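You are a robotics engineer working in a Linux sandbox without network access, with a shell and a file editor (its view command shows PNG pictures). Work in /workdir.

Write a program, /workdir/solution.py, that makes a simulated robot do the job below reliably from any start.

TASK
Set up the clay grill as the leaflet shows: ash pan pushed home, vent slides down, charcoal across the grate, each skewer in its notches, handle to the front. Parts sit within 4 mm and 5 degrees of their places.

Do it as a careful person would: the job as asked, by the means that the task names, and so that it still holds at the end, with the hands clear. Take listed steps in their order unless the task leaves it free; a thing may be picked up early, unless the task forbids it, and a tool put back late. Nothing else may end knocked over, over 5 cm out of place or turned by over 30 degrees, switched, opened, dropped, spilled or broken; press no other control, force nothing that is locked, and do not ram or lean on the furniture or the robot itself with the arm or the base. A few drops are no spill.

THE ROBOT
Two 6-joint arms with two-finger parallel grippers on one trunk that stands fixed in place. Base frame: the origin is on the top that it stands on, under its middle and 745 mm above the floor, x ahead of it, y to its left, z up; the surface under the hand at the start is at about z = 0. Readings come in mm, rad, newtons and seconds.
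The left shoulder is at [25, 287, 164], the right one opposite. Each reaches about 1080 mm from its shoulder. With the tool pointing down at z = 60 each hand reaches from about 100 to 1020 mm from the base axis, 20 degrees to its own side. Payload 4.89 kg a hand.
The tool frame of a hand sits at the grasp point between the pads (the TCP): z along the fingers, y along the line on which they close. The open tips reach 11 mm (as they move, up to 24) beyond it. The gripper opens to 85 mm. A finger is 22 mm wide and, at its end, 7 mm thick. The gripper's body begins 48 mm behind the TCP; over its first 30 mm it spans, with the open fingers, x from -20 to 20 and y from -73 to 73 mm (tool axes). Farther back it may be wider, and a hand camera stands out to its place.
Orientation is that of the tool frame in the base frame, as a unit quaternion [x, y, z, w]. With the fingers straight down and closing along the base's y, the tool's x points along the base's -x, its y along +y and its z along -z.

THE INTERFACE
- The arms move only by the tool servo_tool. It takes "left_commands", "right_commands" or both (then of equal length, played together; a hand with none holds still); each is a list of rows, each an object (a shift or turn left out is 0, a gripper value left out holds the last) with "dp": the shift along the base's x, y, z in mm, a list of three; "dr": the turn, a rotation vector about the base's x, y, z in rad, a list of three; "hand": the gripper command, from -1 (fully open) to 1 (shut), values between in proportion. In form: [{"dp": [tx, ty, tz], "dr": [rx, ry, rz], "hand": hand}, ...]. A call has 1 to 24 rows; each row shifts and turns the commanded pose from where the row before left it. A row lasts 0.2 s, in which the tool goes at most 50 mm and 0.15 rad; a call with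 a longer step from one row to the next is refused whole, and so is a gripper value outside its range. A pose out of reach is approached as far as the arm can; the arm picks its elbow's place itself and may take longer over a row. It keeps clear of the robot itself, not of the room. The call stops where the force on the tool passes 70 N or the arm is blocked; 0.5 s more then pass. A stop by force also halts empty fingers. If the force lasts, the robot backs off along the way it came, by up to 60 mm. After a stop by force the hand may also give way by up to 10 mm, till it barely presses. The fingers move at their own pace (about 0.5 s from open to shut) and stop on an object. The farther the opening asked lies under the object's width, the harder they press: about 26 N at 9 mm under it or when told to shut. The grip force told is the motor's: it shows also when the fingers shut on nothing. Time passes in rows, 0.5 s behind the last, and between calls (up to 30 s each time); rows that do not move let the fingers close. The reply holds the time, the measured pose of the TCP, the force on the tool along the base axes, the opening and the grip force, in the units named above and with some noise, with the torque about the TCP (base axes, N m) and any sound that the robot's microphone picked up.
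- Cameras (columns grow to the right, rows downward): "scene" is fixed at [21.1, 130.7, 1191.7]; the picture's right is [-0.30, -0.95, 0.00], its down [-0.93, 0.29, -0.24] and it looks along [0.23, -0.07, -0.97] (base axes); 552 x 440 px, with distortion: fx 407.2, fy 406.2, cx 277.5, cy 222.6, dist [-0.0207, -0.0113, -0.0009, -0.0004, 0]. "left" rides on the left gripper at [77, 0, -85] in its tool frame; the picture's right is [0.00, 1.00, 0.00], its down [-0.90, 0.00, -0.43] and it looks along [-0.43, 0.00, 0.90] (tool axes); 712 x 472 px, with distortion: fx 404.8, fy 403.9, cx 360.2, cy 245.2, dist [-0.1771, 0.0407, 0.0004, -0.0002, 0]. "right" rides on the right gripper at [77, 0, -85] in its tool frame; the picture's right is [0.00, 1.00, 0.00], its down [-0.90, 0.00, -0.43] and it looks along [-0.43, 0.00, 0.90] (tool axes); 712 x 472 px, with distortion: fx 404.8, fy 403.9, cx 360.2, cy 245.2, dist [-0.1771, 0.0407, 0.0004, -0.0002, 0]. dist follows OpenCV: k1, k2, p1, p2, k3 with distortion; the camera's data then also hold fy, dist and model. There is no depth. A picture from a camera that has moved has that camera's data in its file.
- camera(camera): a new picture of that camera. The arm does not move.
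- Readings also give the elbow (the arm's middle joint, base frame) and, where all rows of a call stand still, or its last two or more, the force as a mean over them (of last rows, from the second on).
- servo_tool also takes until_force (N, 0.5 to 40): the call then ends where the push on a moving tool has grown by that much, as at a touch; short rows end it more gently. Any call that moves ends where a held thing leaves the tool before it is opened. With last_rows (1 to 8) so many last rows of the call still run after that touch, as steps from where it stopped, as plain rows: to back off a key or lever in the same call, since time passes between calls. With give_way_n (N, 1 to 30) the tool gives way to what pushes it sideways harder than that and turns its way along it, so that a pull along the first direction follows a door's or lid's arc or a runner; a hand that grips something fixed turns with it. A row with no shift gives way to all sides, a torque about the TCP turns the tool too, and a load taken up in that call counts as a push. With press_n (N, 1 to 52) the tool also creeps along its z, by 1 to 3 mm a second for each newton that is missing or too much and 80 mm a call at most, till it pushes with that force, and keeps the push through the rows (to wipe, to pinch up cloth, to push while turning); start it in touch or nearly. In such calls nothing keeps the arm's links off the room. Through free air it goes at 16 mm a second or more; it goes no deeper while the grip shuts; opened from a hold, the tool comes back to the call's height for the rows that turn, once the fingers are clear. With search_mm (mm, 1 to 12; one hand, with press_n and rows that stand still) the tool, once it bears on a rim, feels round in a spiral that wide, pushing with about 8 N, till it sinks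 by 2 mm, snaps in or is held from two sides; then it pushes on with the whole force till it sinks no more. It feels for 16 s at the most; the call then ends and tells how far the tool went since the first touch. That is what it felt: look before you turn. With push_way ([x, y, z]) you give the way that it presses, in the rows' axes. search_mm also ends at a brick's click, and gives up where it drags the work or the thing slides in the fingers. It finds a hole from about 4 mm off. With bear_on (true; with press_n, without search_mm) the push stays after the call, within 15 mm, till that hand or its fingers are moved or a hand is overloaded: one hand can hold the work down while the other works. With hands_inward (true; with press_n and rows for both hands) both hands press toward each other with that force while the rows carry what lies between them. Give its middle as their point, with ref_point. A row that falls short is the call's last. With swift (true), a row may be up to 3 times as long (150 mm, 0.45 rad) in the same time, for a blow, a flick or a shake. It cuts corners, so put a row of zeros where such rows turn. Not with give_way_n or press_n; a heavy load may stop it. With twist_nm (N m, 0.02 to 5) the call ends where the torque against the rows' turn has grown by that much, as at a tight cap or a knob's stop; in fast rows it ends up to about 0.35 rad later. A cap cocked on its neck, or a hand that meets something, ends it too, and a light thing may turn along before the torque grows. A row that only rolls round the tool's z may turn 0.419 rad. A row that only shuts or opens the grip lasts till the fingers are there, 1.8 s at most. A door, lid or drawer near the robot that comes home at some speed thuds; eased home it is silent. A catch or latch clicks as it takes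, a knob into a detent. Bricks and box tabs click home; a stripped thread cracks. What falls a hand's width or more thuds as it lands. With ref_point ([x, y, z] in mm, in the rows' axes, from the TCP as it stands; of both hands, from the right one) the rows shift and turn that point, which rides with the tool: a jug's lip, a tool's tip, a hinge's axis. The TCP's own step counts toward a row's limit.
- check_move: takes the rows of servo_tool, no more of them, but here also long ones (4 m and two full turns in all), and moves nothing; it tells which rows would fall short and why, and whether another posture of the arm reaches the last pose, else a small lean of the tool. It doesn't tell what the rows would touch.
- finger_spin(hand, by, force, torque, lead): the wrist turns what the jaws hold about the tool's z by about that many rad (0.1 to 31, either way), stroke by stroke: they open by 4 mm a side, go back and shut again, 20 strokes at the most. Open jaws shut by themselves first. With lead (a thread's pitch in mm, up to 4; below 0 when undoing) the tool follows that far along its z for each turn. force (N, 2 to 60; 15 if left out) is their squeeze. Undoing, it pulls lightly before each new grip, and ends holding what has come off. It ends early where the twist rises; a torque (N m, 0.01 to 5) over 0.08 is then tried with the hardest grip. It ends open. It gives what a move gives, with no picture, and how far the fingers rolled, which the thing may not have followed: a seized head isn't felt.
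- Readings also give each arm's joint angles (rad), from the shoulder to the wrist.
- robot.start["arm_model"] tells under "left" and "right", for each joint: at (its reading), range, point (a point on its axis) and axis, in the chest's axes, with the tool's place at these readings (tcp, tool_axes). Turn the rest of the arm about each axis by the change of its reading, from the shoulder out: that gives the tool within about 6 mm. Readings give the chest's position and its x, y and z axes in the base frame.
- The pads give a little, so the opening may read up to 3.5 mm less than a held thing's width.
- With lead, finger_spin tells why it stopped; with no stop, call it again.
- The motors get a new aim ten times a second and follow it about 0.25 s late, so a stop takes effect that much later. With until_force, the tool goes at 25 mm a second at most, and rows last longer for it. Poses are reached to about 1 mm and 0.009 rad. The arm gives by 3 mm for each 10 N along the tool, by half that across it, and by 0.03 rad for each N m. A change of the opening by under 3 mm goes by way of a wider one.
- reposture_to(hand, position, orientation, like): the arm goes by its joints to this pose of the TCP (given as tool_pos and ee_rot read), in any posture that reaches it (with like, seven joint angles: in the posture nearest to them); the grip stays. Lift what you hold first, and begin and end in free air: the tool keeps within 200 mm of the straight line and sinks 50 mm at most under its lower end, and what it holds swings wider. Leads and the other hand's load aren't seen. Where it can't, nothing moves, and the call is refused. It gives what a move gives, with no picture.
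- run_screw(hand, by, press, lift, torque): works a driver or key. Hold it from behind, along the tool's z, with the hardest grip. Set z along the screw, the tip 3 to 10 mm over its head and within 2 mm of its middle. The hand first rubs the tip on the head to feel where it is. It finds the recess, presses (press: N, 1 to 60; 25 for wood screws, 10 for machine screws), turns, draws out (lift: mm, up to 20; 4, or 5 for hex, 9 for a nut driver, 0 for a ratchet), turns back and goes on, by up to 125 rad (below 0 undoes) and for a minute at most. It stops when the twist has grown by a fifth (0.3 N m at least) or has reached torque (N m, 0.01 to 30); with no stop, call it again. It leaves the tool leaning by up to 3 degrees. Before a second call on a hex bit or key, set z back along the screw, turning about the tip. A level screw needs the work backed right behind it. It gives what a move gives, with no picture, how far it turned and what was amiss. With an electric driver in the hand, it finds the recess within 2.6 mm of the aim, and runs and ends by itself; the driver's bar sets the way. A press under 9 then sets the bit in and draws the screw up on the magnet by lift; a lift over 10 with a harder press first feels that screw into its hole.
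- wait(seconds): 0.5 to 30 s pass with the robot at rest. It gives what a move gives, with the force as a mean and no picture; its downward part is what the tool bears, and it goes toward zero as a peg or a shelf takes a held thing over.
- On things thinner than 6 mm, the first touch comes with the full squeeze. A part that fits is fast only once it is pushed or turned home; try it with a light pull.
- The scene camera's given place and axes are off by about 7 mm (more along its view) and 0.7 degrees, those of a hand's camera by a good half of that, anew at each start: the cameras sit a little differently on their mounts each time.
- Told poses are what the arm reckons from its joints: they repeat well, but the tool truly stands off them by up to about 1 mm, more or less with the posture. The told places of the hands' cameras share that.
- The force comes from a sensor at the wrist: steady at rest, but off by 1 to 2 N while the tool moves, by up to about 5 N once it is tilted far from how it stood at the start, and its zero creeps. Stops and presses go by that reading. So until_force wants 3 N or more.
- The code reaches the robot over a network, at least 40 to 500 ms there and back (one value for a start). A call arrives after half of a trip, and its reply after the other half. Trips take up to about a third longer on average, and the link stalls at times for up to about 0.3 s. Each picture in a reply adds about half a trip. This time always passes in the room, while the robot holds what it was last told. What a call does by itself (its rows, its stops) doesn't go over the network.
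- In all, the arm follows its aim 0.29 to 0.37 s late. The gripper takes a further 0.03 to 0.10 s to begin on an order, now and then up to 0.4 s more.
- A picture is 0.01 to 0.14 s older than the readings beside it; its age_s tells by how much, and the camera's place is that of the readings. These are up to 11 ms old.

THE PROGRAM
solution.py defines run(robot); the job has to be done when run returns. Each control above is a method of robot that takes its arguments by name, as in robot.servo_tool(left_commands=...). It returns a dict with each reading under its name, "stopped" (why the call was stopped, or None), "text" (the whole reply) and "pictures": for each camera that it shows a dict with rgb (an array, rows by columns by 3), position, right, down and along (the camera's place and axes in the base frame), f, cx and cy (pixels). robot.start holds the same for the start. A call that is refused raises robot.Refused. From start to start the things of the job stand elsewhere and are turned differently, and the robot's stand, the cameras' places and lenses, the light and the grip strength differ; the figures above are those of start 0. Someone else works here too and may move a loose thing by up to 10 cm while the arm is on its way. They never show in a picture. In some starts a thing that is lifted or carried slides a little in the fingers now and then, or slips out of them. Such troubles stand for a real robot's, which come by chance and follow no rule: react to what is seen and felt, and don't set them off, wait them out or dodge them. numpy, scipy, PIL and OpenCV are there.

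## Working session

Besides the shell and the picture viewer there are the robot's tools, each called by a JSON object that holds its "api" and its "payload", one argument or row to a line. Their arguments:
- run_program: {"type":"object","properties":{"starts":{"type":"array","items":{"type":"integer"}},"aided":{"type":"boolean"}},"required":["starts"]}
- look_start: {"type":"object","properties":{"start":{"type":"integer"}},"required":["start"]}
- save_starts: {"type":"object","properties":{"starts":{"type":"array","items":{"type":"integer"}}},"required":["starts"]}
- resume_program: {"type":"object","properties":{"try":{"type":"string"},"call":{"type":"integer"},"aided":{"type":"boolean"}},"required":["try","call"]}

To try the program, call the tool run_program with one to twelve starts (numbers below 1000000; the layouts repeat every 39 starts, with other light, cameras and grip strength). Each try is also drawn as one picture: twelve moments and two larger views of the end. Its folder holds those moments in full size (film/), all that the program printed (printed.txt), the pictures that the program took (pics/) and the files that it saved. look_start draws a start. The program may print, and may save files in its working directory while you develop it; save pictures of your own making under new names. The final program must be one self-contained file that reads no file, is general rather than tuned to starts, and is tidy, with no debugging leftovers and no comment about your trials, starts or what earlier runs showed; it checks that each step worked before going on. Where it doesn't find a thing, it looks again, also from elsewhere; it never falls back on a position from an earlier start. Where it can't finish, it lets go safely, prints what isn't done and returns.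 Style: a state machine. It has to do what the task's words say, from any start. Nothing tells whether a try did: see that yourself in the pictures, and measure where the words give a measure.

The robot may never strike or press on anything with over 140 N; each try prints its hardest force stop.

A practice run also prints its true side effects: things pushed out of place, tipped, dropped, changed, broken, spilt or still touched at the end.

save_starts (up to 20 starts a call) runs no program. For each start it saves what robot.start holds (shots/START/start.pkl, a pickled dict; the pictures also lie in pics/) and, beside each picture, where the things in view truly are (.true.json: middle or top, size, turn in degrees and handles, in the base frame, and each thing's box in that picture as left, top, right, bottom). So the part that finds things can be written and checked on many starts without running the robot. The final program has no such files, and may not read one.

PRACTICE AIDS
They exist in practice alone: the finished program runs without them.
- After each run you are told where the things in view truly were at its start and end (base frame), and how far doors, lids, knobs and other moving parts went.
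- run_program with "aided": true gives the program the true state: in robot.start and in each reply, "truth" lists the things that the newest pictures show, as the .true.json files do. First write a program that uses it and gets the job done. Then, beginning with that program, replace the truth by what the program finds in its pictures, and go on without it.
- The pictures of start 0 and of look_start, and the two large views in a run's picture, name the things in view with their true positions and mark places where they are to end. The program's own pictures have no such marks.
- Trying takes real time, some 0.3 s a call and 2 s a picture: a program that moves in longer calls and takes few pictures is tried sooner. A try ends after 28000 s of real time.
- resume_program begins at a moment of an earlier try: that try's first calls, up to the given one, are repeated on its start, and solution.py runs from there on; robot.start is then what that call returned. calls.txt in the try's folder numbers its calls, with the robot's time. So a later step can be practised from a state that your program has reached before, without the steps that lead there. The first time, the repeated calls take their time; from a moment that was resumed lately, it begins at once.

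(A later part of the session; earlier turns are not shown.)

```bash
cd /workdir; grep -h -B2 -E "VERIFY.*\[ ?-?[23]\.[0-9] " runs/018_*/log.txt | cut -c1-170
```

```text
    fit v[24, 25] grill s=0.91 last=[0.97, 171.81] d=[-0.5 -1.5  0. ] r=[ 0.   0.  -0.1] vs truth [-0.  -1.2  5.4] yaw 0.4 tilt 0.0/0
    fit v[24, 25] vent slide s=0.93 last=[0.9, 93.49] d=[ 1.6  2.1 -0.6] r=[0.1 0.  0.1] vs truth [ 0.5  1.1 -0.6] yaw 0.5 tilt 0.1/1
    VERIFY right vent slide [ 2.5 -0.9 -0.5] [ 0.  -0.   0.1]
--
    fit v[40, 41] grill s=0.99 last=[0.99, 215.0] d=[0.  0.1 0. ] r=[ 0.   0.  -0.1] vs truth [-0.1  0.7  5.4] yaw 0.4 tilt 0.0/0
    fit v[40, 41] log s=0.97 last=[0.96, 137.9] d=[1.5 1.7 0.1] r=[-0.   0.1 -0.1] vs truth [ 0.3  0.8 -0.1] yaw 0.3 tilt 0.1/0
    VERIFY left log [ 2.1 -0.8  0.2] [ 0.1  0.1 -0.1]
--
    fit v[43, 44] grill s=0.91 last=[0.9, 209.0] d=[-0.1  0.2  0. ] r=[ 0.   0.  -0.1] vs truth [0.9 1.1 5.7] yaw 0.1 tilt 0.0/0
    fit v[43, 44] log s=0.97 last=[0.96, 136.02] d=[0.3 2.7 0. ] r=[0.1 0.1 0. ] vs truth [ 1.2  0.3 -0.2] yaw 0.1 tilt 0.1/0
    VERIFY right log [-2.8 -0.1 -0.2] [-0.1  0.   0. ]
--
    fit v[38, 39] grill s=0.97 last=[0.99, 234.0] d=[ 0.1 -0.3  0. ] r=[ 0.  0. -0.] vs truth [ 0.5 -0.1  4.9] yaw -0.2 tilt 0.0/0
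    fit v[38, 39] log s=0.98 last=[0.98, 135.73] d=[-0.9 -2.9  0.4] r=[-0.1  0.3  0.2] vs truth [ 0.1 -0.1  0.2] yaw 0.0 tilt 0.3/0
    VERIFY left log [ 2.9 -0.8  1. ] [-0.3 -0.1  0.2]
--
    fit v[67, 68] rim frame s=0.97 last=[0.95, 359.0] d=[ 0.4 -0.9  0. ] r=[-0.  0.  0.] vs truth [-0.3 -0.  -0.4] yaw 0.4 tilt 0.3/0
    fit v[67, 68] notched bar s=0.97 last=[0.97, 245.7] d=[-0.2  0.5  0.1] r=[-0.1 -0.5 -0.2] vs truth [ 0.3 -0.3  0.1] yaw 0.2 tilt 0.5/0
    VERIFY back bar [-2.3 -0.7  0.1] [ 0.5 -0.1 -0.2]
--
    fit v[45, 46] grill s=0.96 last=[0.99, 218.0] d=[0.1 0.1 0. ] r=[0.  0.  0.1] vs truth [0.6 0.6 4.9] yaw -0.2 tilt 0.0/0
    fit v[45, 46] log s=0.98 last=[0.98, 136.22] d=[-0.3 -2.1 -0.3] r=[ 0.   0.3 -0.2] vs truth [ 0.5  0.5 -0.5] yaw -0.4 tilt 0.3/0
    VERIFY right log [-2.1  0.3  0.3] [ 0.3 -0.  -0.2]
--
    fit v[39, 40] grill s=0.99 last=[0.99, 225.0] d=[0.3 0.1 0. ] r=[0. 0. 0.] vs truth [0.7 0.3 4.9] yaw 0.1 tilt 0.0/0
    fit v[39, 40] log s=0.98 last=[0.97, 136.34] d=[-0.6 -2.7 -0.1] r=[0.1 0.4 0.5] vs truth [ 0.1 -0.4 -0.3] yaw -0.5 tilt 0.4/0
    VERIFY left log [ 2.7 -0.6  0.6] [-0.4  0.1  0.5]
--
    fit v[63, 64] rim frame s=0.98 last=[0.99, 282.0] d=[ 0.4 -0.4  0. ] r=[ 0.   0.  -0.3] vs truth [-0.7 -0.6 -0.6] yaw 0.1 tilt 0.1/0
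    fit v[63, 64] notched bar s=0.98 last=[0.96, 241.01] d=[-0.4  1.1  0.2] r=[-0.1 -0.1  0.2] vs truth [-0.2  0.6  0.2] yaw 0.3 tilt 0.1/0
    VERIFY back bar [-2.1  0.4  0.8] [ 0.1 -0.1  0.2]
```

```bash
cd /workdir; ls; ls dev dev/src; wc -l dev/src/*.py; cat dev/build.sh
```

```text
__pycache__
dev
pics
runs
shots
solution.py
start0
dev:
a.png
b.png
base.py
build.sh
c1.py
c2.py
c3.py
d1.py
d2.py
d3.py
debug.py
dims.py
e1.py
e2.py
e3.py
e4.py
e5.py
e6.py
e7.py
ed.py
fitlib.py
g1.py
grid.py
h1.py
k1.py
k2.py
l1.py
l2.py
lay.py
leafs.py
m1.png
mont.py
o1.py
only.py
ortho.py
p1.py
p2.py
p2.txt
p3.py
p4.py
p4a.txt
p4b.txt
par5.pkl
pl.py
q1.py
q2.py
r2.py
r3.py
rect.py
rlib.py
s1.py
s2.py
s3.py
s4.py
sim.py
sim0.txt
sim1.txt
sol.py
src
t_self.py
top.py
v1.py
v2.py
v3.py
v4.py
v5.py
v6.py
v7.py
v8.py
v9.py
vlib.py

dev/src:
10_geometry.py
20_shapes.py
30_arm.py
40_hand.py
50_vision.py
60_workshop.py
62_plan.py
70_job.py
  191 dev/src/10_geometry.py
  180 dev/src/20_shapes.py
  145 dev/src/30_arm.py
  212 dev/src/40_hand.py
  384 dev/src/50_vision.py
  149 dev/src/60_workshop.py
  295 dev/src/62_plan.py
  337 dev/src/70_job.py
 1893 total
#!/bin/bash
# usage: build.sh [extra files]  -> solution.py (and dev/sol.py for offline import)
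cd /workdir
cat dev/src/*.py > dev/sol.py
cat dev/src/*.py "$@" > solution.py
python3 -m py_compile solution.py
```

```bash
cd /workdir; cat dev/src/0*.py 2>/dev/null; cat dev/src/10_geometry.py dev/src/20_shapes.py
```

```text
"""Sets up the clay grill as its leaflet shows.

The hand cameras survey the table, and each part is found by fitting its outline to the
pictures. A state machine then takes the leaflet's steps in order. For each part it plans a
grip that clears the room, looks again, grips, measures the part in the hand, seats it by
touch and checks the result. Lengths are in mm, angles in rad and poses are 4 x 4 matrices.
"""
import functools
import itertools
import math
from collections import Counter, namedtuple

import cv2
import numpy as np
from scipy.linalg import block_diag
from scipy.ndimage import maximum_filter1d, uniform_filter1d
from scipy.spatial.transform import Rotation

# ------------------------------------------------------------------------------- geometry

X, Y, Z = np.eye(3)
DEG = math.pi / 180


def shift(x=0.0, y=0.0, z=0.0):
    pose = np.eye(4)
    pose[:3, 3] = x, y, z
    return pose


def turn(axis, angle):
    pose = np.eye(4)
    pose[:3, :3] = cv2.Rodrigues(np.asarray(axis, float) * angle)[0]
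    return pose


def standing(x, y, yaw, z=0.0):
    return shift(x, y, z) @ turn(Z, yaw)


def nudge(step):
    """The pose for a step of three shifts and a rotation vector."""
    return shift(*step[:3]) @ turn(step[3:6], 1.0)


def inverse(pose):
    back = np.eye(4)
    back[:3, :3] = pose[:3, :3].T
    back[:3, 3] = -pose[:3, :3].T @ pose[:3, 3]
    return back


def moved(pose, points):
    return np.asarray(points, float) @ pose[:3, :3].T + pose[:3, 3]


def yaw_of(pose):
    return math.atan2(pose[1, 0], pose[0, 0])


def wrapped(angle):
    return (angle + math.pi) % (2 * math.pi) - math.pi


def difference(start, end):
    """The shift and the rotation vector that lead from one pose to another, in base axes."""
    spin = Rotation.from_matrix(end[:3, :3] @ start[:3, :3].T).as_rotvec()
    return end[:3, 3] - start[:3, 3], spin


def apart(first, second):
    """The distance and the angle between two poses."""
    return tuple(float(np.linalg.norm(part)) for part in difference(first, second))


def between(start, end, share):
    step, spin = difference(start, end)
    pose = turn(spin, share) @ start
    pose[:3, 3] = start[:3, 3] + share * step
    return pose


def unit(vectors):
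    return vectors / np.maximum(np.linalg.norm(vectors, axis=-1, keepdims=True), 1e-9)


def beads(start, end, radius, count):
    """Balls (x, y, z, radius) strung evenly along a line."""
    share = np.linspace(0, 1, count)[:, None]
    return np.c_[(1 - share) * start + share * end, np.full(count, float(radius))]


def moved_balls(pose, balls):
    return np.c_[moved(pose, balls[:, :3]), balls[:, 3]]


def ball_gap(first, second):
    """The least distance between two sets of balls."""
    a, b = first[:, :3], second[:, :3]
    square = (a * a).sum(1)[:, None] + (b * b).sum(1) - 2 * a @ b.T
    return float((np.sqrt(square.clip(0)) - first[:, 3:] - second[:, 3]).min())


class Solid:
    """A union of boxes, each a pose and three half sizes."""

    def __init__(self, poses=(), halves=()):
        self.poses = np.array(poses, float).reshape(-1, 4, 4)
        self.halves = np.array(halves, float).reshape(-1, 3)

    def __add__(self, other):
        return Solid(np.r_[self.poses, other.poses], np.r_[self.halves, other.halves])

    def at(self, pose):
        return Solid(pose @ self.poses, self.halves)

    def grown(self, margin):
        return Solid(self.poses, self.halves + margin)

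    def distances(self, points):
        """From each box to each point; below zero inside."""
        local = (points - self.poses[:, None, :3, 3]) @ self.poses[:, :3, :3]
        over = np.abs(local) - self.halves[:, None]
        return np.sqrt((over.clip(0) ** 2).sum(2)) + over.max(2).clip(None, 0)

    def distance(self, points):
        return self.distances(points).min(0, initial=np.inf)

    def gap(self, balls, enough=40.0):
        """The least distance to a set of balls, as far as it is under what is enough."""
        low, high = (balls[:, :3] - balls[:, 3:]).min(0), (balls[:, :3] + balls[:, 3:]).max(0)
        extent = (np.abs(self.poses[:, :3, :3]) @ self.halves[:, :, None])[:, :, 0] + enough
        near = ((self.poses[:, :3, 3] + extent > low) & (self.poses[:, :3, 3] - extent < high)).all(1)
        gaps = Solid(self.poses[near], self.halves[near]).distance(balls[:, :3]) - balls[:, 3]
        return float(gaps.min(initial=enough))

    def crossed(self, eye, points, length=1.0):
        """Which lines from the eye to the points, times a length, pass through a box."""
        rays = (points - eye).T
        hit = np.zeros(len(points), bool)
        for pose, half in zip(self.poses, self.halves):
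            origin = (eye - pose[:3, 3]) @ pose[:3, :3]
            scale = 1 / (pose[:3, :3].T @ rays + 1e-9)
            first, second = (-half - origin)[:, None] * scale, (half - origin)[:, None] * scale
            enter = np.minimum(first, second).max(0).clip(0)
            hit |= enter < np.maximum(first, second).min(0).clip(None, length)
        return hit

    def skin(self, spacing):
        """Points all over the outside."""
        points = []
        for pose, half in zip(self.poses, self.halves):
            ticks = [np.linspace(-h, h, math.ceil(2 * h / spacing) + 1) for h in half]
            points.append(moved(pose, list(itertools.product(*ticks))))
        points = np.vstack(points)
        return points[self.distance(points) > -0.1]

    def edges(self):
        """The twelve edges of every box, as pairs of end points."""
        corners = np.array(list(itertools.product((-1, 1), repeat=3)))
        pairs = [(i, i + bit) for i in range(8) for bit in (1, 2, 4) if not i & bit]
        return [moved(pose, corners[list(pair)] * half)
                for pose, half in zip(self.poses, self.halves) for pair in pairs]


def box(x, y, z):
    """A box from its three ranges; a single number stands for a range about zero."""
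    spans = np.array([(-s, s) if np.isscalar(s) else sorted(s) for s in (x, y, z)], float)
    return Solid([shift(*spans.mean(1))], [(spans[:, 1] - spans[:, 0]) / 2])


def union(solids):
    return sum(solids, Solid())


def doubled(solid):
    """A solid together with its copy half a turn about z."""
    return solid + solid.at(turn(Z, math.pi))


def beam(start, end, half_width, half_depth=None, across=X):
    """A box laid along a line."""
    start, end = np.asarray(start, float), np.asarray(end, float)
    along = unit(end - start)
    side = np.cross(along, across)
    side = unit(side if np.linalg.norm(side) > 0.1 else np.cross(along, Y))
    pose = shift(*(start + end) / 2)
    pose[:3, :3] = np.c_[np.cross(side, along), side, along]
    return Solid([pose], [(half_width, half_depth or half_width, np.linalg.norm(end - start) / 2)])




# --------------------------------------------------------------------------- the things' shapes

# Ranges of brightness, redness and greenness, as logarithms and against the table's wood.
TINTS = {
    "white": ((0.45, 9), (-0.8, -0.35), (-0.15, 0.1)),
    "paper": ((-0.2, 0.8), (-0.7, -0.3), (-0.15, 0.1)),
    "steel": ((-0.3, 0.8), (-0.8, -0.42), (-0.15, 0.1)),
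    "iron": ((-0.7, -0.05), (-0.8, -0.33), (-0.15, 0.1)),
    "black": ((-9, -0.55), (-1.0, -0.22), (-0.2, 0.1)),
    "blue": ((-0.8, 0.5), (-9, -0.85), (-0.2, 0.1)),
    "green": ((-0.3, 9), (-0.6, 0.0), (0.19, 9)),
    "brown": ((-0.7, 0.3), (0.19, 9), (-0.3, 0.0)),
    "red": ((-9, 9), (0.1, 9), (-9, -0.2)),
    "wood": ((-0.55, 0.4), (-0.15, 0.15), (-0.08, 0.08)),
}
TINT_BLUR = np.array([0.2, 0.15, 0.08])


def loop(points):
    return list(zip(points, points[1:] + points[:1]))


def tops(solid):
    """The edges round the top faces of a solid's boxes."""
    return [edge for i, edge in enumerate(solid.edges()) if i % 12 in (3, 4, 7, 10)]


def marks(edges, spacing, weight=1.0, radius=0.0, outline_only=False):
    """Rows of point, direction, length stood for, weight, signed radius and the outline flag."""
    rows = []
    for start, end in np.array(edges, float).reshape(-1, 2, 3):
        length = np.linalg.norm(end - start)
        count = max(1, round(length / spacing) - 1)
        rows += [[*(start + (end - start) * (i + 1) / (count + 1)), *unit(end - start),
                  length / (count + 1), weight, radius, outline_only] for i in range(count)]
    return np.array(rows).reshape(-1, 10)


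def rod_marks(start, end, radius, spacing):
    return np.vstack([marks([(start, end)], spacing, radius=side * radius) for side in (-1, 1)])


def ball_marks(centre, radius):
    return np.array([[*centre, math.sin(a), math.cos(a), 0, 3, 1, side * radius, False]
                     for a in np.linspace(-1, 1, 9) for side in (-1, 1)])


class Shape:
    """A kind of thing: its bulk, the edges that pictures show of it and its look from above.

    The look is a height, the size of a chart's cell and a list of patches: tint, weight, boxes.
    """

    def __init__(self, name, solid, look, creases=(), outline=1.0, spacing=4.0, extra=(),
                 height=0.0, symmetry=1, sure=0.75):
        self.name, self.solid, self.look, self.height = name, solid, look, height
        self.sure = sure
        self.turns = [turn(Z, 2 * math.pi * i / symmetry) for i in range(symmetry)]
        rows = [marks(creases, spacing), *extra]
        if outline:
            rows.append(marks(solid.edges(), spacing, outline, outline_only=True))
        self.marks = np.vstack(rows)
        self.core = solid.grown(-0.4)
        points = solid.skin(11.0)
        self.balls = np.c_[points, np.zeros(len(points))]
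        self.radius = np.linalg.norm(points[:, :2], axis=1).max()

    def edges_seen(self, eye):
        """The rows of the marks that an eye sees, with round things brought to their outline."""
        rows = self.marks.copy()
        aside = unit(np.cross(rows[:, 3:6], rows[:, :3] - eye))
        rows[:, :3] += rows[:, 8:9] * aside
        keep = (rows[:, 8] != 0) | ~self.core.crossed(eye, rows[:, :3])
        unsure = keep & (rows[:, 9] > 0)
        left, right = (self.solid.crossed(eye, rows[unsure, :3] + side * aside[unsure], 9.0)
                       for side in (-0.3, 0.3))
        keep[unsure] = left != right
        return rows[keep]


def ring(outer_x, outer_y, inner_x, inner_y, z):
    return doubled(box(outer_x, (inner_y, outer_y), z) + box((inner_x, outer_x), inner_y, z))


def make_grill():
    walls = ring(125, 67.5, 107, 49.5, (12, 115))
    inside = box(107, 49.5, (12, 26)) + doubled(box((77, 107), 49.5, (26, 58)))
    rails = doubled(union(box((125, 133), y, (26.5, top)) for y, top in ((20, 30), ((20, 30), 70), ((-30, -20), 70))))
    rim = tops(box(125, 67.5, (0, 115)) + box(106.6, 49.3, (0, 114)))
    look = 115, 4, [("white", 0.7, ring(125, 67.5, 107, 49.5, 1)), ("black", 0.3, box(100, 42, 1))]
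    return Shape("grill", walls + inside + rails, look, rim, outline=0, symmetry=2)


def make_leaflet():
    foot, top, back = (0, -96.5, 0), (0, 96.5, 265), (0, 96.5, 0)
    solid = beam(foot, top, 210, 1) + beam(foot, back, 210, 1) + beam(top, back, 210, 1)
    corners, beside = (box(x, (-96.5, -60), 1) + box(-x, (-96.5, -60), 1)
                       for x in np.array([(170, 210), (220, 250)]))
    look = 12, 5, [("paper", 0.6, box(210, (-96.5, -70), 1)), ("paper", 0.3, corners),
                   ("wood", 0.4, box(210, (-118, -104), 1)), ("wood", 0.3, beside)]
    sheet = loop([(-210, -96.5, 1.5), (210, -96.5, 1.5), (210, 94.5, 264), (-210, 94.5, 264)])
    return Shape("leaflet", solid, look, sheet, outline=0, spacing=6)


def make_dish():
    solid = box(80, 90, (0, 5)) + ring(82.5, 92.5, 77, 87, (0, 11))
    sides = [edge for sign in (-1, 1) for edge in (((82.5 * sign, -78, 10), (82.5 * sign, 78, 10)),
                                                  ((-68, 92.5 * sign, 10), (68, 92.5 * sign, 10)))]
    return Shape("dish", solid, (8, 4, [("blue", 1, box(80, 90, 1))]), sides, outline=0, symmetry=2)


def make_pan():
    tray, front = box(75, (-43, 72), (0, 16)), box(80, (-45.8, -42.8), (0, 30))
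    tab = box(3.8, (-71.7, -45.8), (5, 27))
    walls = [box((72, 75), (-43, 72), (0, 16)), box((-75, -72), (-43, 72), (0, 16)),
             box(75, (69, 72), (0, 16)), box(75, (-43, 72), (0, 3))]
    rim = [edge for x, y in ((75, 72), (72, 69))
           for edge in loop([(-x, -43, 16), (-x, y, 16), (x, y, 16), (x, -43, 16)])[:3]]
    look = 16, 3, [("steel", 0.85, tray), ("black", 0.15, tab)]
    return Shape("ash pan", union(walls) + front + tab, look, rim + tops(front), outline=0.4, spacing=3)


def make_slide():
    plate, tab = box((-15, -12), 25, (0, 44)), box((-12, 15), 5, (0, 33))
    look = 36, 1.5, [("steel", 1, tab + box((-15.5, -11.5), 25, 1))]
    return Shape("vent slide", plate + tab, look, tops(plate + tab), outline=0.35, spacing=2)


def make_grate():
    plate, ribs = box(105, 48, (0, 6)), doubled(box((31, 35), 25, (6, 22)))
    slots = union(box((x - 2.6, x + 2.6), 33.5, (0, 6)) for x in (-88, -66, -44, -16, 0, 16, 44, 66, 88))
    return Shape("grate", plate + ribs, (6, 3, [("iron", 1, plate)]), tops(slots), symmetry=2)


def make_log():
    solid = union(box(10.3, 42, 17.8).at(turn(Y, i * math.pi / 3)) for i in range(3))
    return Shape("log", solid, (20, 3, [("black", 1, box(20, 42, 1))]), spacing=3, height=17.8, symmetry=2)


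def make_frame():
    plate = ring(129, 71.5, 107, 49.5, (12, 16))
    skirt = ring(129, 71.5, 126.5, 69, (0, 12))
    pockets = union(box((108, 127), (y - 9.6, y + 9.6), (16, 25)) for y in (-55, 55))
    look = 12, 3, [("black", 1, plate)]
    return Shape("rim frame", plate + skirt + doubled(pockets), look, symmetry=2)


def make_bar():
    ticks = -123, -72.7, -59.3, -6.7, 6.7, 59.3, 72.7, 123
    teeth = union(box(ticks[i:i + 2], 6, (9, 16)) for i in range(0, 8, 2))
    look = 16, 2, [("steel", 1, box(123, 6, 1))]
    return Shape("notched bar", box(123, 6, (0, 9)) + teeth, look, tops(teeth), outline=0.3,
                 spacing=2.5, symmetry=2)


def make_skewer(name, tint, radius, beaded):
    food = box(radius, 39, radius)
    rows = [rod_marks((0, -105, 0), (0, -41, 0), 2, 3), rod_marks((0, 41, 0), (0, 64, 0), 2, 3),
            marks([((-2, -105, 0), (2, -105, 0))], 1)]
    if beaded:
        rows += [ball_marks((0, y, 0), radius) for y in (-26, 0, 26)]
        plan = union(box(*sizes, 1).at(shift(y=y)) for y in (-26, 0, 26) for sizes in ((12, 6), (7, 12)))
    else:
        rows += [marks([((-6, side * y, z), (6, side * y, z))], 2, radius=side * bend)
                 for side in (-1, 1) for y, z, bend in ((36.5, 8, 2.5), (13, 10, 0))]
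        rows.append(rod_marks((0, -39, 0), (0, 39, 0), radius, 3))
        plan = food
    solid = food.grown([-1, 0, -1]) + box(2, (-105, 72), 2)
    return Shape(name + " skewer", solid, (radius + 4, 2, [(tint, 1, plan)]), outline=0, extra=rows,
                 height=radius)


GRILL, LEAFLET, DISH, PAN, SLIDE = make_grill(), make_leaflet(), make_dish(), make_pan(), make_slide()
GRATE, LOG, FRAME, BAR = make_grate(), make_log(), make_frame(), make_bar()
DUMPLING = make_skewer("dumpling", "white", 13, True)
LEEK = make_skewer("leek", "green", 11, False)
MEATBALL = make_skewer("meatball", "brown", 13, True)
SKEWERS = DUMPLING, LEEK, MEATBALL
```

```bash
cd /workdir; cat dev/src/30_arm.py dev/src/40_hand.py
```

```text
# -------------------------------------------------------------------------- the robot's body

FULL_GAP = 85.0
DOWN = turn(Y, math.pi)
LINK_BEADS = block_diag(*(np.linspace((1, 0), (0, 1), count) for count in (4, 4, 14, 4, 12, 5, 4, 4)))


def tip_reach(gap):
    """How far the finger tips stand beyond the grasp point; they swing on a link."""
    return math.sqrt(57.15 ** 2 - ((gap - 10) / 2) ** 2) - 32.95


def finger_joints(gap):
    """The finger tip's reach, and the ends of one finger's outer and inner link."""
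    half, tip = gap / 2, tip_reach(gap)
    outer = np.array([[0, half + 24, tip - 45], [0, 56 + 0.1 * gap, -60 - 0.32 * gap]])
    inner = np.array([[0, half + 8, tip - 44], [0, 13, -70]])
    return tip, outer, inner


def finger_pads(gap):
    tip = tip_reach(gap)
    return doubled(box(11, (gap / 2, gap / 2 + 7), (tip - 37.5, tip)))


def finger_mounts(gap):
    """What carries the pads, as the hand's own camera has it in the way."""
    tip, outer, inner = finger_joints(gap)
    back = box(7.5, (gap / 2 + 7, gap / 2 + 13.5), (tip - 40, tip - 4))
    knuckle = box(14, (gap / 2, gap / 2 + 32), (tip - 56, tip - 37))
    return doubled(back + knuckle + beam(*outer, 14, 8) + beam(*inner, 19.5, 7))


@functools.lru_cache(maxsize=200)
def hand_balls(gap):
    """The gripper and its camera, in the tool frame."""
    tip, outer, inner = finger_joints(gap)
    half = gap / 2
    finger = [beads([x, half + 3.5, tip - 3.5], [x, half + 3.5, tip - 34], 3.5, 6)
              for x in (-7.5, -2.5, 2.5, 7.5)]
    for side in (-1, 1):
        finger += [beads([4 * side, half + 9, tip - 11], [4 * side, half + 9, tip - 36], 4, 4),
                   beads(*(outer + 7 * side * X), 8, 5), beads(*(inner + 12 * side * X), 8, 4)]
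    finger = np.vstack(finger)
    collar = [(26 * math.cos(a), 26 * math.sin(a), -114, 12) for a in np.arange(8) * math.pi / 4]
    body = [(0, 0, -68, 20), (0, 22, -85, 21), (0, -22, -85, 21), (0, 0, -138, 38),
            (81, 0, -98, 20), (52, 0, -117, 10), (-43, 0, -93, 16), (-43, 0, -110, 16)]
    return np.vstack([finger, finger * [1, -1, 1, 1], collar, body])


class Linkage:
    """Kinematics of one arm, with its elbow up and its wrist pointing outward."""

    def __init__(self, start, name):
        model = start["arm_model"][name]
        points = np.array(model["point"])
        self.side = 1 if name == "left" else -1
        self.base = points[0] + start["chest position"]
        self.limits = np.delete(np.array(model["range"]), 2, axis=0)
        across = np.array(model["axis"][1])
        flat = points - np.outer(points @ across, across)
        self.upper, self.fore = np.linalg.norm(flat[3:5] - flat[2:4], axis=1)
        self.offset = abs((points[5] - points[0]) @ across)
        self.wrist = abs((points[6] - points[5]) @ model["axis"][5])
        self.hand = abs((model["tcp"] - points[5]) @ model["axis"][6])

    def skeleton(self, joints):
        """Elbow and wrist in the arm's plane, the ways across it and along the wrist, the tool."""
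        heading = -self.side * joints[0]
        out = np.array([math.cos(heading), math.sin(heading), 0])
        across = np.array([-out[1], out[0], 0])
        leans = joints[1], joints[1] + joints[2], joints[1] + joints[2] - joints[3] + math.pi / 2
        upper, fore, along = (math.sin(lean) * out + math.cos(lean) * Z for lean in leans)
        elbow = self.base + self.upper * upper
        wrist = elbow + self.fore * fore
        inward = -self.side * across
        under = math.cos(leans[2]) * out - math.sin(leans[2]) * Z
        tool_z = math.sin(joints[4]) * under + math.cos(joints[4]) * inward
        aside = math.cos(joints[4]) * under - math.sin(joints[4]) * inward
        tool_x = -math.cos(joints[5]) * along - math.sin(joints[5]) * aside
        tool = shift(*(wrist + self.offset * inward + self.wrist * along + self.hand * tool_z))
        tool[:3, :3] = np.c_[tool_x, np.cross(tool_z, tool_x), tool_z]
        return elbow, wrist, inward, along, tool

    def tool(self, joints):
        return self.skeleton(joints)[4]

    def solve(self, tool):
        """The joint angles for a tool pose, or None where it is out of reach."""
        tool_x, tool_z = tool[:3, 0], tool[:3, 2]
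        centre = tool[:3, 3] - self.hand * tool_z - self.base
        radius = math.hypot(*centre[:2])
        if radius < self.offset + 20:
            return None
        heading = math.atan2(centre[1], centre[0]) + self.side * math.asin(self.offset / radius)
        out = np.array([math.cos(heading), math.sin(heading), 0])
        inward = self.side * np.array([out[1], -out[0], 0])
        if abs(tool_z @ inward) > 0.9:
            return None
        bend = math.acos(tool_z @ inward)
        lean = math.atan2(-tool_z[2], tool_z @ out)
        along = math.sin(lean) * out + math.cos(lean) * Z
        wrist = centre - self.wrist * along
        far, high = wrist @ out, wrist[2]
        cosine = (far ** 2 + high ** 2 - self.upper ** 2 - self.fore ** 2) / (2 * self.upper * self.fore)
        if abs(cosine) > 0.975:
            return None
        elbow = math.acos(cosine)
        shoulder = math.atan2(far, high) - math.atan2(
            self.fore * math.sin(elbow), self.upper + self.fore * cosine)
        under = math.cos(lean) * out - math.sin(lean) * Z
        aside = math.cos(bend) * under - math.sin(bend) * inward
        joints = np.array([wrapped(-self.side * heading), shoulder, elbow,
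                           shoulder + elbow - lean + math.pi / 2, bend,
                           math.atan2(-tool_x @ aside, -tool_x @ along)])
        within = (joints > self.limits[:, 0] + 0.06) & (joints < self.limits[:, 1] - 0.06)
        return joints if within.all() else None

    def links(self, joints):
        """Column, shoulder, upper arm, elbow, forearm and three wrist links: ends and radius."""
        elbow, wrist, inward, along, tool = self.skeleton(joints)
        base, corner = self.base, wrist + self.offset * inward
        centre = corner + self.wrist * along
        return [(base - 130 * Z, base + 20 * Z, 62), (base + 40 * inward, base + 158 * inward, 60),
                (base + 138 * inward, elbow + 138 * inward, 50),
                (elbow + 27 * inward, elbow + 147 * inward, 56),
                (elbow + 7 * inward, wrist + 7 * inward, 40),
                (wrist - 13 * inward, wrist + 127 * inward, 41),
                (corner - 10 * along, centre + 10 * along, 41),
                (centre - 20 * tool[:3, 2], centre + 80 * tool[:3, 2], 41)]

    def balls(self, joints):
        """The links as balls, in groups: column and shoulder, upper arm, forearm, wrist."""
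        ends = np.array([[*start, radius, *end, radius] for start, end, radius in self.links(joints)])
        return np.split(LINK_BEADS @ ends.reshape(-1, 4), (8, 22, 38))

    def solid(self, joints):
        return union(beam(start, end, radius).grown([0, 0, 0.7 * radius])
                     for start, end, radius in self.links(joints))


def joint_angles(reply, name):
    return np.delete(np.array(reply[name + "_joint angles"], float), 2)




# ------------------------------------------------------------------------------ moving a hand

MARGIN = 18.0


class Setback(Exception):
    """A step has not gone as planned; the job may still go on."""


class Hand:
    """One arm with its gripper and its camera."""

    def __init__(self, robot, name):
        self.robot, self.name = robot, name
        self.arm = Linkage(robot.start, name)
        self.mount = Placed(None, CAMERA_MOUNT)
        self.load = None
        self.read(robot.start)
        self.aim = self.pose

    def read(self, reply):
        self.pose = shift(*reply[self.name + "_tool_pos"])
        self.pose[:3, :3] = Rotation.from_quat(reply[self.name + "_ee_rot"]).as_matrix()
        self.joints = joint_angles(reply, self.name)
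        self.gap = reply[self.name + "_finger_gap"]
        self.force = np.array(reply[self.name + "_wrist_force"])

    def send(self, rows, **options):
        reply = self.robot.servo_tool(**{self.name + "_commands": rows}, **options)
        self.read(reply)
        return reply["stopped"]

    def follow(self, path, step=40.0, spin=0.12, **options):
        """Goes through the poses. Returns why it stopped short of the last, or None."""
        poses = [self.aim]
        for goal in path:
            start = poses[-1]
            distance, angle = apart(start, goal)
            count = max(1, math.ceil(distance / step), math.ceil(angle / spin))
            poses += [between(start, goal, (i + 1) / count) for i in range(count)]
        for first in range(0, len(poses) - 1, 24):
            part = poses[first:first + 25]
            steps = [difference(*pair) for pair in zip(part, part[1:])]
            stop = self.send([{"dp": dp.tolist(), "dr": dr.tolist()} for dp, dr in steps], **options)
            distance, angle = apart(self.pose, part[-1])
            if stop or distance > 6 or angle > 0.06:
                self.aim = self.pose
                return stop or "the arm fell short"
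            self.aim = part[-1]
        return None

    def move(self, path, **options):
        """Goes through the poses, where nothing should be in the way."""
        stop = self.follow(path, **options)
        if stop:
            raise Setback(f"the {self.name} hand stopped on its way: {stop}")
        step, spin = difference(self.aim, self.pose)
        aim = turn(spin * (np.abs(spin) > 0.009), 1) @ self.aim
        aim[:3, 3] = self.aim[:3, 3] + step * (np.abs(step) > 1.0)
        self.aim = aim

    def set_gap(self, gap):
        self.send([{"hand": float(np.clip(1 - 2 * gap / FULL_GAP, -1, 1))}])

    def balls(self, joints):
        hand = hand_balls(FULL_GAP)
        return np.vstack(self.arm.balls(joints) + [moved_balls(self.arm.tool(joints), hand[hand[:, 3] > 5])])


class Space:
    """What an arm has to keep clear of: the things in the room, the other arm and itself."""

    def __init__(self, arm, solid, other, gaps, load=None):
        self.arm, self.solid, self.other, self.load = arm, solid, other, load
        self.hand = np.vstack([hand_balls(gap) for gap in gaps])

    def clearance(self, tool):
        """The free room in mm at a tool pose. The robot won't come as near to itself as to things."""
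        joints = self.arm.solve(tool)
        if joints is None:
            return -math.inf
        shoulder, upper, fore, wrist = self.arm.balls(joints)
        hand = moved_balls(tool, self.hand)
        bulk, links, root = hand[hand[:, 3] > 5], np.r_[upper, fore, wrist], np.r_[shoulder, upper]
        own = [ball_gap(bulk, upper) - 38, ball_gap(bulk, shoulder) - 20, ball_gap(wrist, root) - 36]
        if self.other is not None:
            own.append(ball_gap(np.r_[links, bulk], self.other) - 45)
            root = np.r_[root, self.other]
        free = [2 * min(own) + 2, self.solid.gap(hand), self.solid.gap(links) - 10]
        if self.load is not None:
            load = moved_balls(tool, self.load)
            free += [self.solid.gap(load), ball_gap(load, root) - 5]
        return min(free)

    def least(self, poses, floor=0.0):
        """The least free room at some tool poses; it stops at the first that is under a floor."""
        room = math.inf
        for pose in poses:
            room = min(room, self.clearance(pose))
            if room < floor:
                break
        return room

    def passes(self, path, margin):
        """Whether the arm can follow the poses in one posture, and with that much room."""
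        joints = [self.arm.solve(pose) for pose in path]
        if any(angles is None for angles in joints) or np.abs(np.diff(joints, axis=0)).max() > 0.7:
            return False
        return self.least(path[::-4] + path, margin) >= margin

    def route(self, start, end):
        """A clear way between two tool poses, as a list of legs, or None."""
        return self.low_route(start, end) or self.winding_route(start, end)

    def low_route(self, start, end):
        """The lowest clear way that goes up, round the arm's column and down."""
        base = self.arm.base
        tight = [min(self.clearance(pose) - 1, 6) for pose in (start, end)]
        for rise, radius in itertools.product((None, 0, 25, 60, 110, 180), (0, 340, 420)):
            height = -math.inf if rise is None else max(start[2, 3], end[2, 3]) + rise
            ends = [raised(pose, base, height, radius) for pose in (start, end)]
            legs = [straight(start, ends[0]), straight(ends[1], end)]
            if not all(len(leg) == 1 or self.passes(leg, room) for leg, room in zip(legs, tight)):
                continue
            for middle in swings(base, *ends):
                if self.passes(middle, MARGIN):
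                    return [leg[1:] for leg in (legs[0], middle, legs[1]) if len(leg) > 1]
        return None

    def winding_route(self, start, end):
        """A way where two trees of joint moves meet, grown at random from its two ends."""
        ends = [self.arm.solve(pose) for pose in (start, end)]
        if any(joints is None for joints in ends):
            return None
        rooms = [min(self.clearance(pose) - 1, 6) for pose in (start, end)]

        def free(joints):
            need = min(MARGIN, *(room + 50 * stride(joints, own) for room, own in zip(rooms, ends)))
            return self.clearance(self.arm.tool(joints)) >= need

        def advance(tree, aim):
            way = min(tree, key=lambda way: stride(way[-1], aim))
            steps = list(itertools.takewhile(free, joint_line(way[-1], aim)))
            tree += [way + [joints] for joints in steps[::-6]]
            return way + steps[-1:]

        random = np.random.default_rng(0)
        trees = [[ends[0]]], [[ends[1]]]
        for attempt in range(300):
            side, aim = attempt % 2, ends[0] + random.random() * (ends[1] - ends[0])
            aim += random.normal((0, -0.2, -0.1, -0.3, 0, 0), (0.5, 0.25, 0.35, 0.2, 0.2, 1.2))
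            aim[3] = aim[1] + aim[2] + random.normal(0, 0.3)
            first = advance(trees[side], aim)
            second = advance(trees[1 - side], first[-1])
            if stride(first[-1], second[-1]) < 1e-6:
                way = (first + second[-2::-1])[::1 - 2 * side]
                legs = []
                while len(way) > 1:
                    skip = next((i for i in range(len(way) - 1, 1, -1)
                                 if all(map(free, joint_line(way[0], way[i])))), 1)
                    legs.append([self.arm.tool(joints) for joints in joint_line(way[0], way[skip])])
                    way = way[skip:]
                return legs + [[end]]
        return None


def stride(first, second):
    """How far apart two sets of joint angles are, with the wrist counting less."""
    return float(np.linalg.norm((first - second) * (1, 1, 0.8, 0.45, 0.35, 0.3)))


def joint_line(start, end):
    return np.linspace(start, end, math.ceil(stride(start, end) / 0.033) + 1)[1:]


def raised(pose, base, height, radius):
    """A pose brought up to a height and out to a distance from the arm's column."""
    out = pose[:2, 3] - base[:2]
    out = unit(out) * max(0.0, radius - np.linalg.norm(out))
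    return shift(*out, max(0.0, height - pose[2, 3])) @ pose


def straight(start, end, step=20.0):
    count = math.ceil(apart(start, end)[0] / step - 1e-6)
    return [start] + [between(start, end, (i + 1) / count) for i in range(count)]


def twist_of(tool):
    x, y, z, w = Rotation.from_matrix((tool @ DOWN)[:3, :3]).as_quat()
    return wrapped(2 * math.atan2(z, w))


def swings(base, start, end):
    """Ways round the arm's column, with the tool turning either way; a level load stays level."""
    polar = np.array([(math.hypot(*out[:2]), math.atan2(out[1], out[0]), out[2])
                      for out in (start[:3, 3] - base, end[:3, 3] - base)])
    twists = twist_of(start), twist_of(end)
    leans = [turn(Z, -twist) @ pose for twist, pose in zip(twists, (start, end))]
    reach, heading, height = polar[1] - polar[0]
    length = math.hypot(reach, heading * polar[:, 0].max(), height)
    short = wrapped(twists[1] - twists[0])
    for spin in (short, short - math.copysign(2 * math.pi, short)):
        count = max(1, math.ceil(length / 28), math.ceil((abs(spin) + apart(*leans)[1]) / 0.115))
        path = []
        for share in np.linspace(0, 1, count + 1):
            far, way, high = polar[0] + share * (polar[1] - polar[0])
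            pose = turn(Z, twists[0] + share * spin) @ between(*leans, share)
            pose[:3, 3] = base + (far * math.cos(way), far * math.sin(way), high)
            path.append(pose)
        yield path
```

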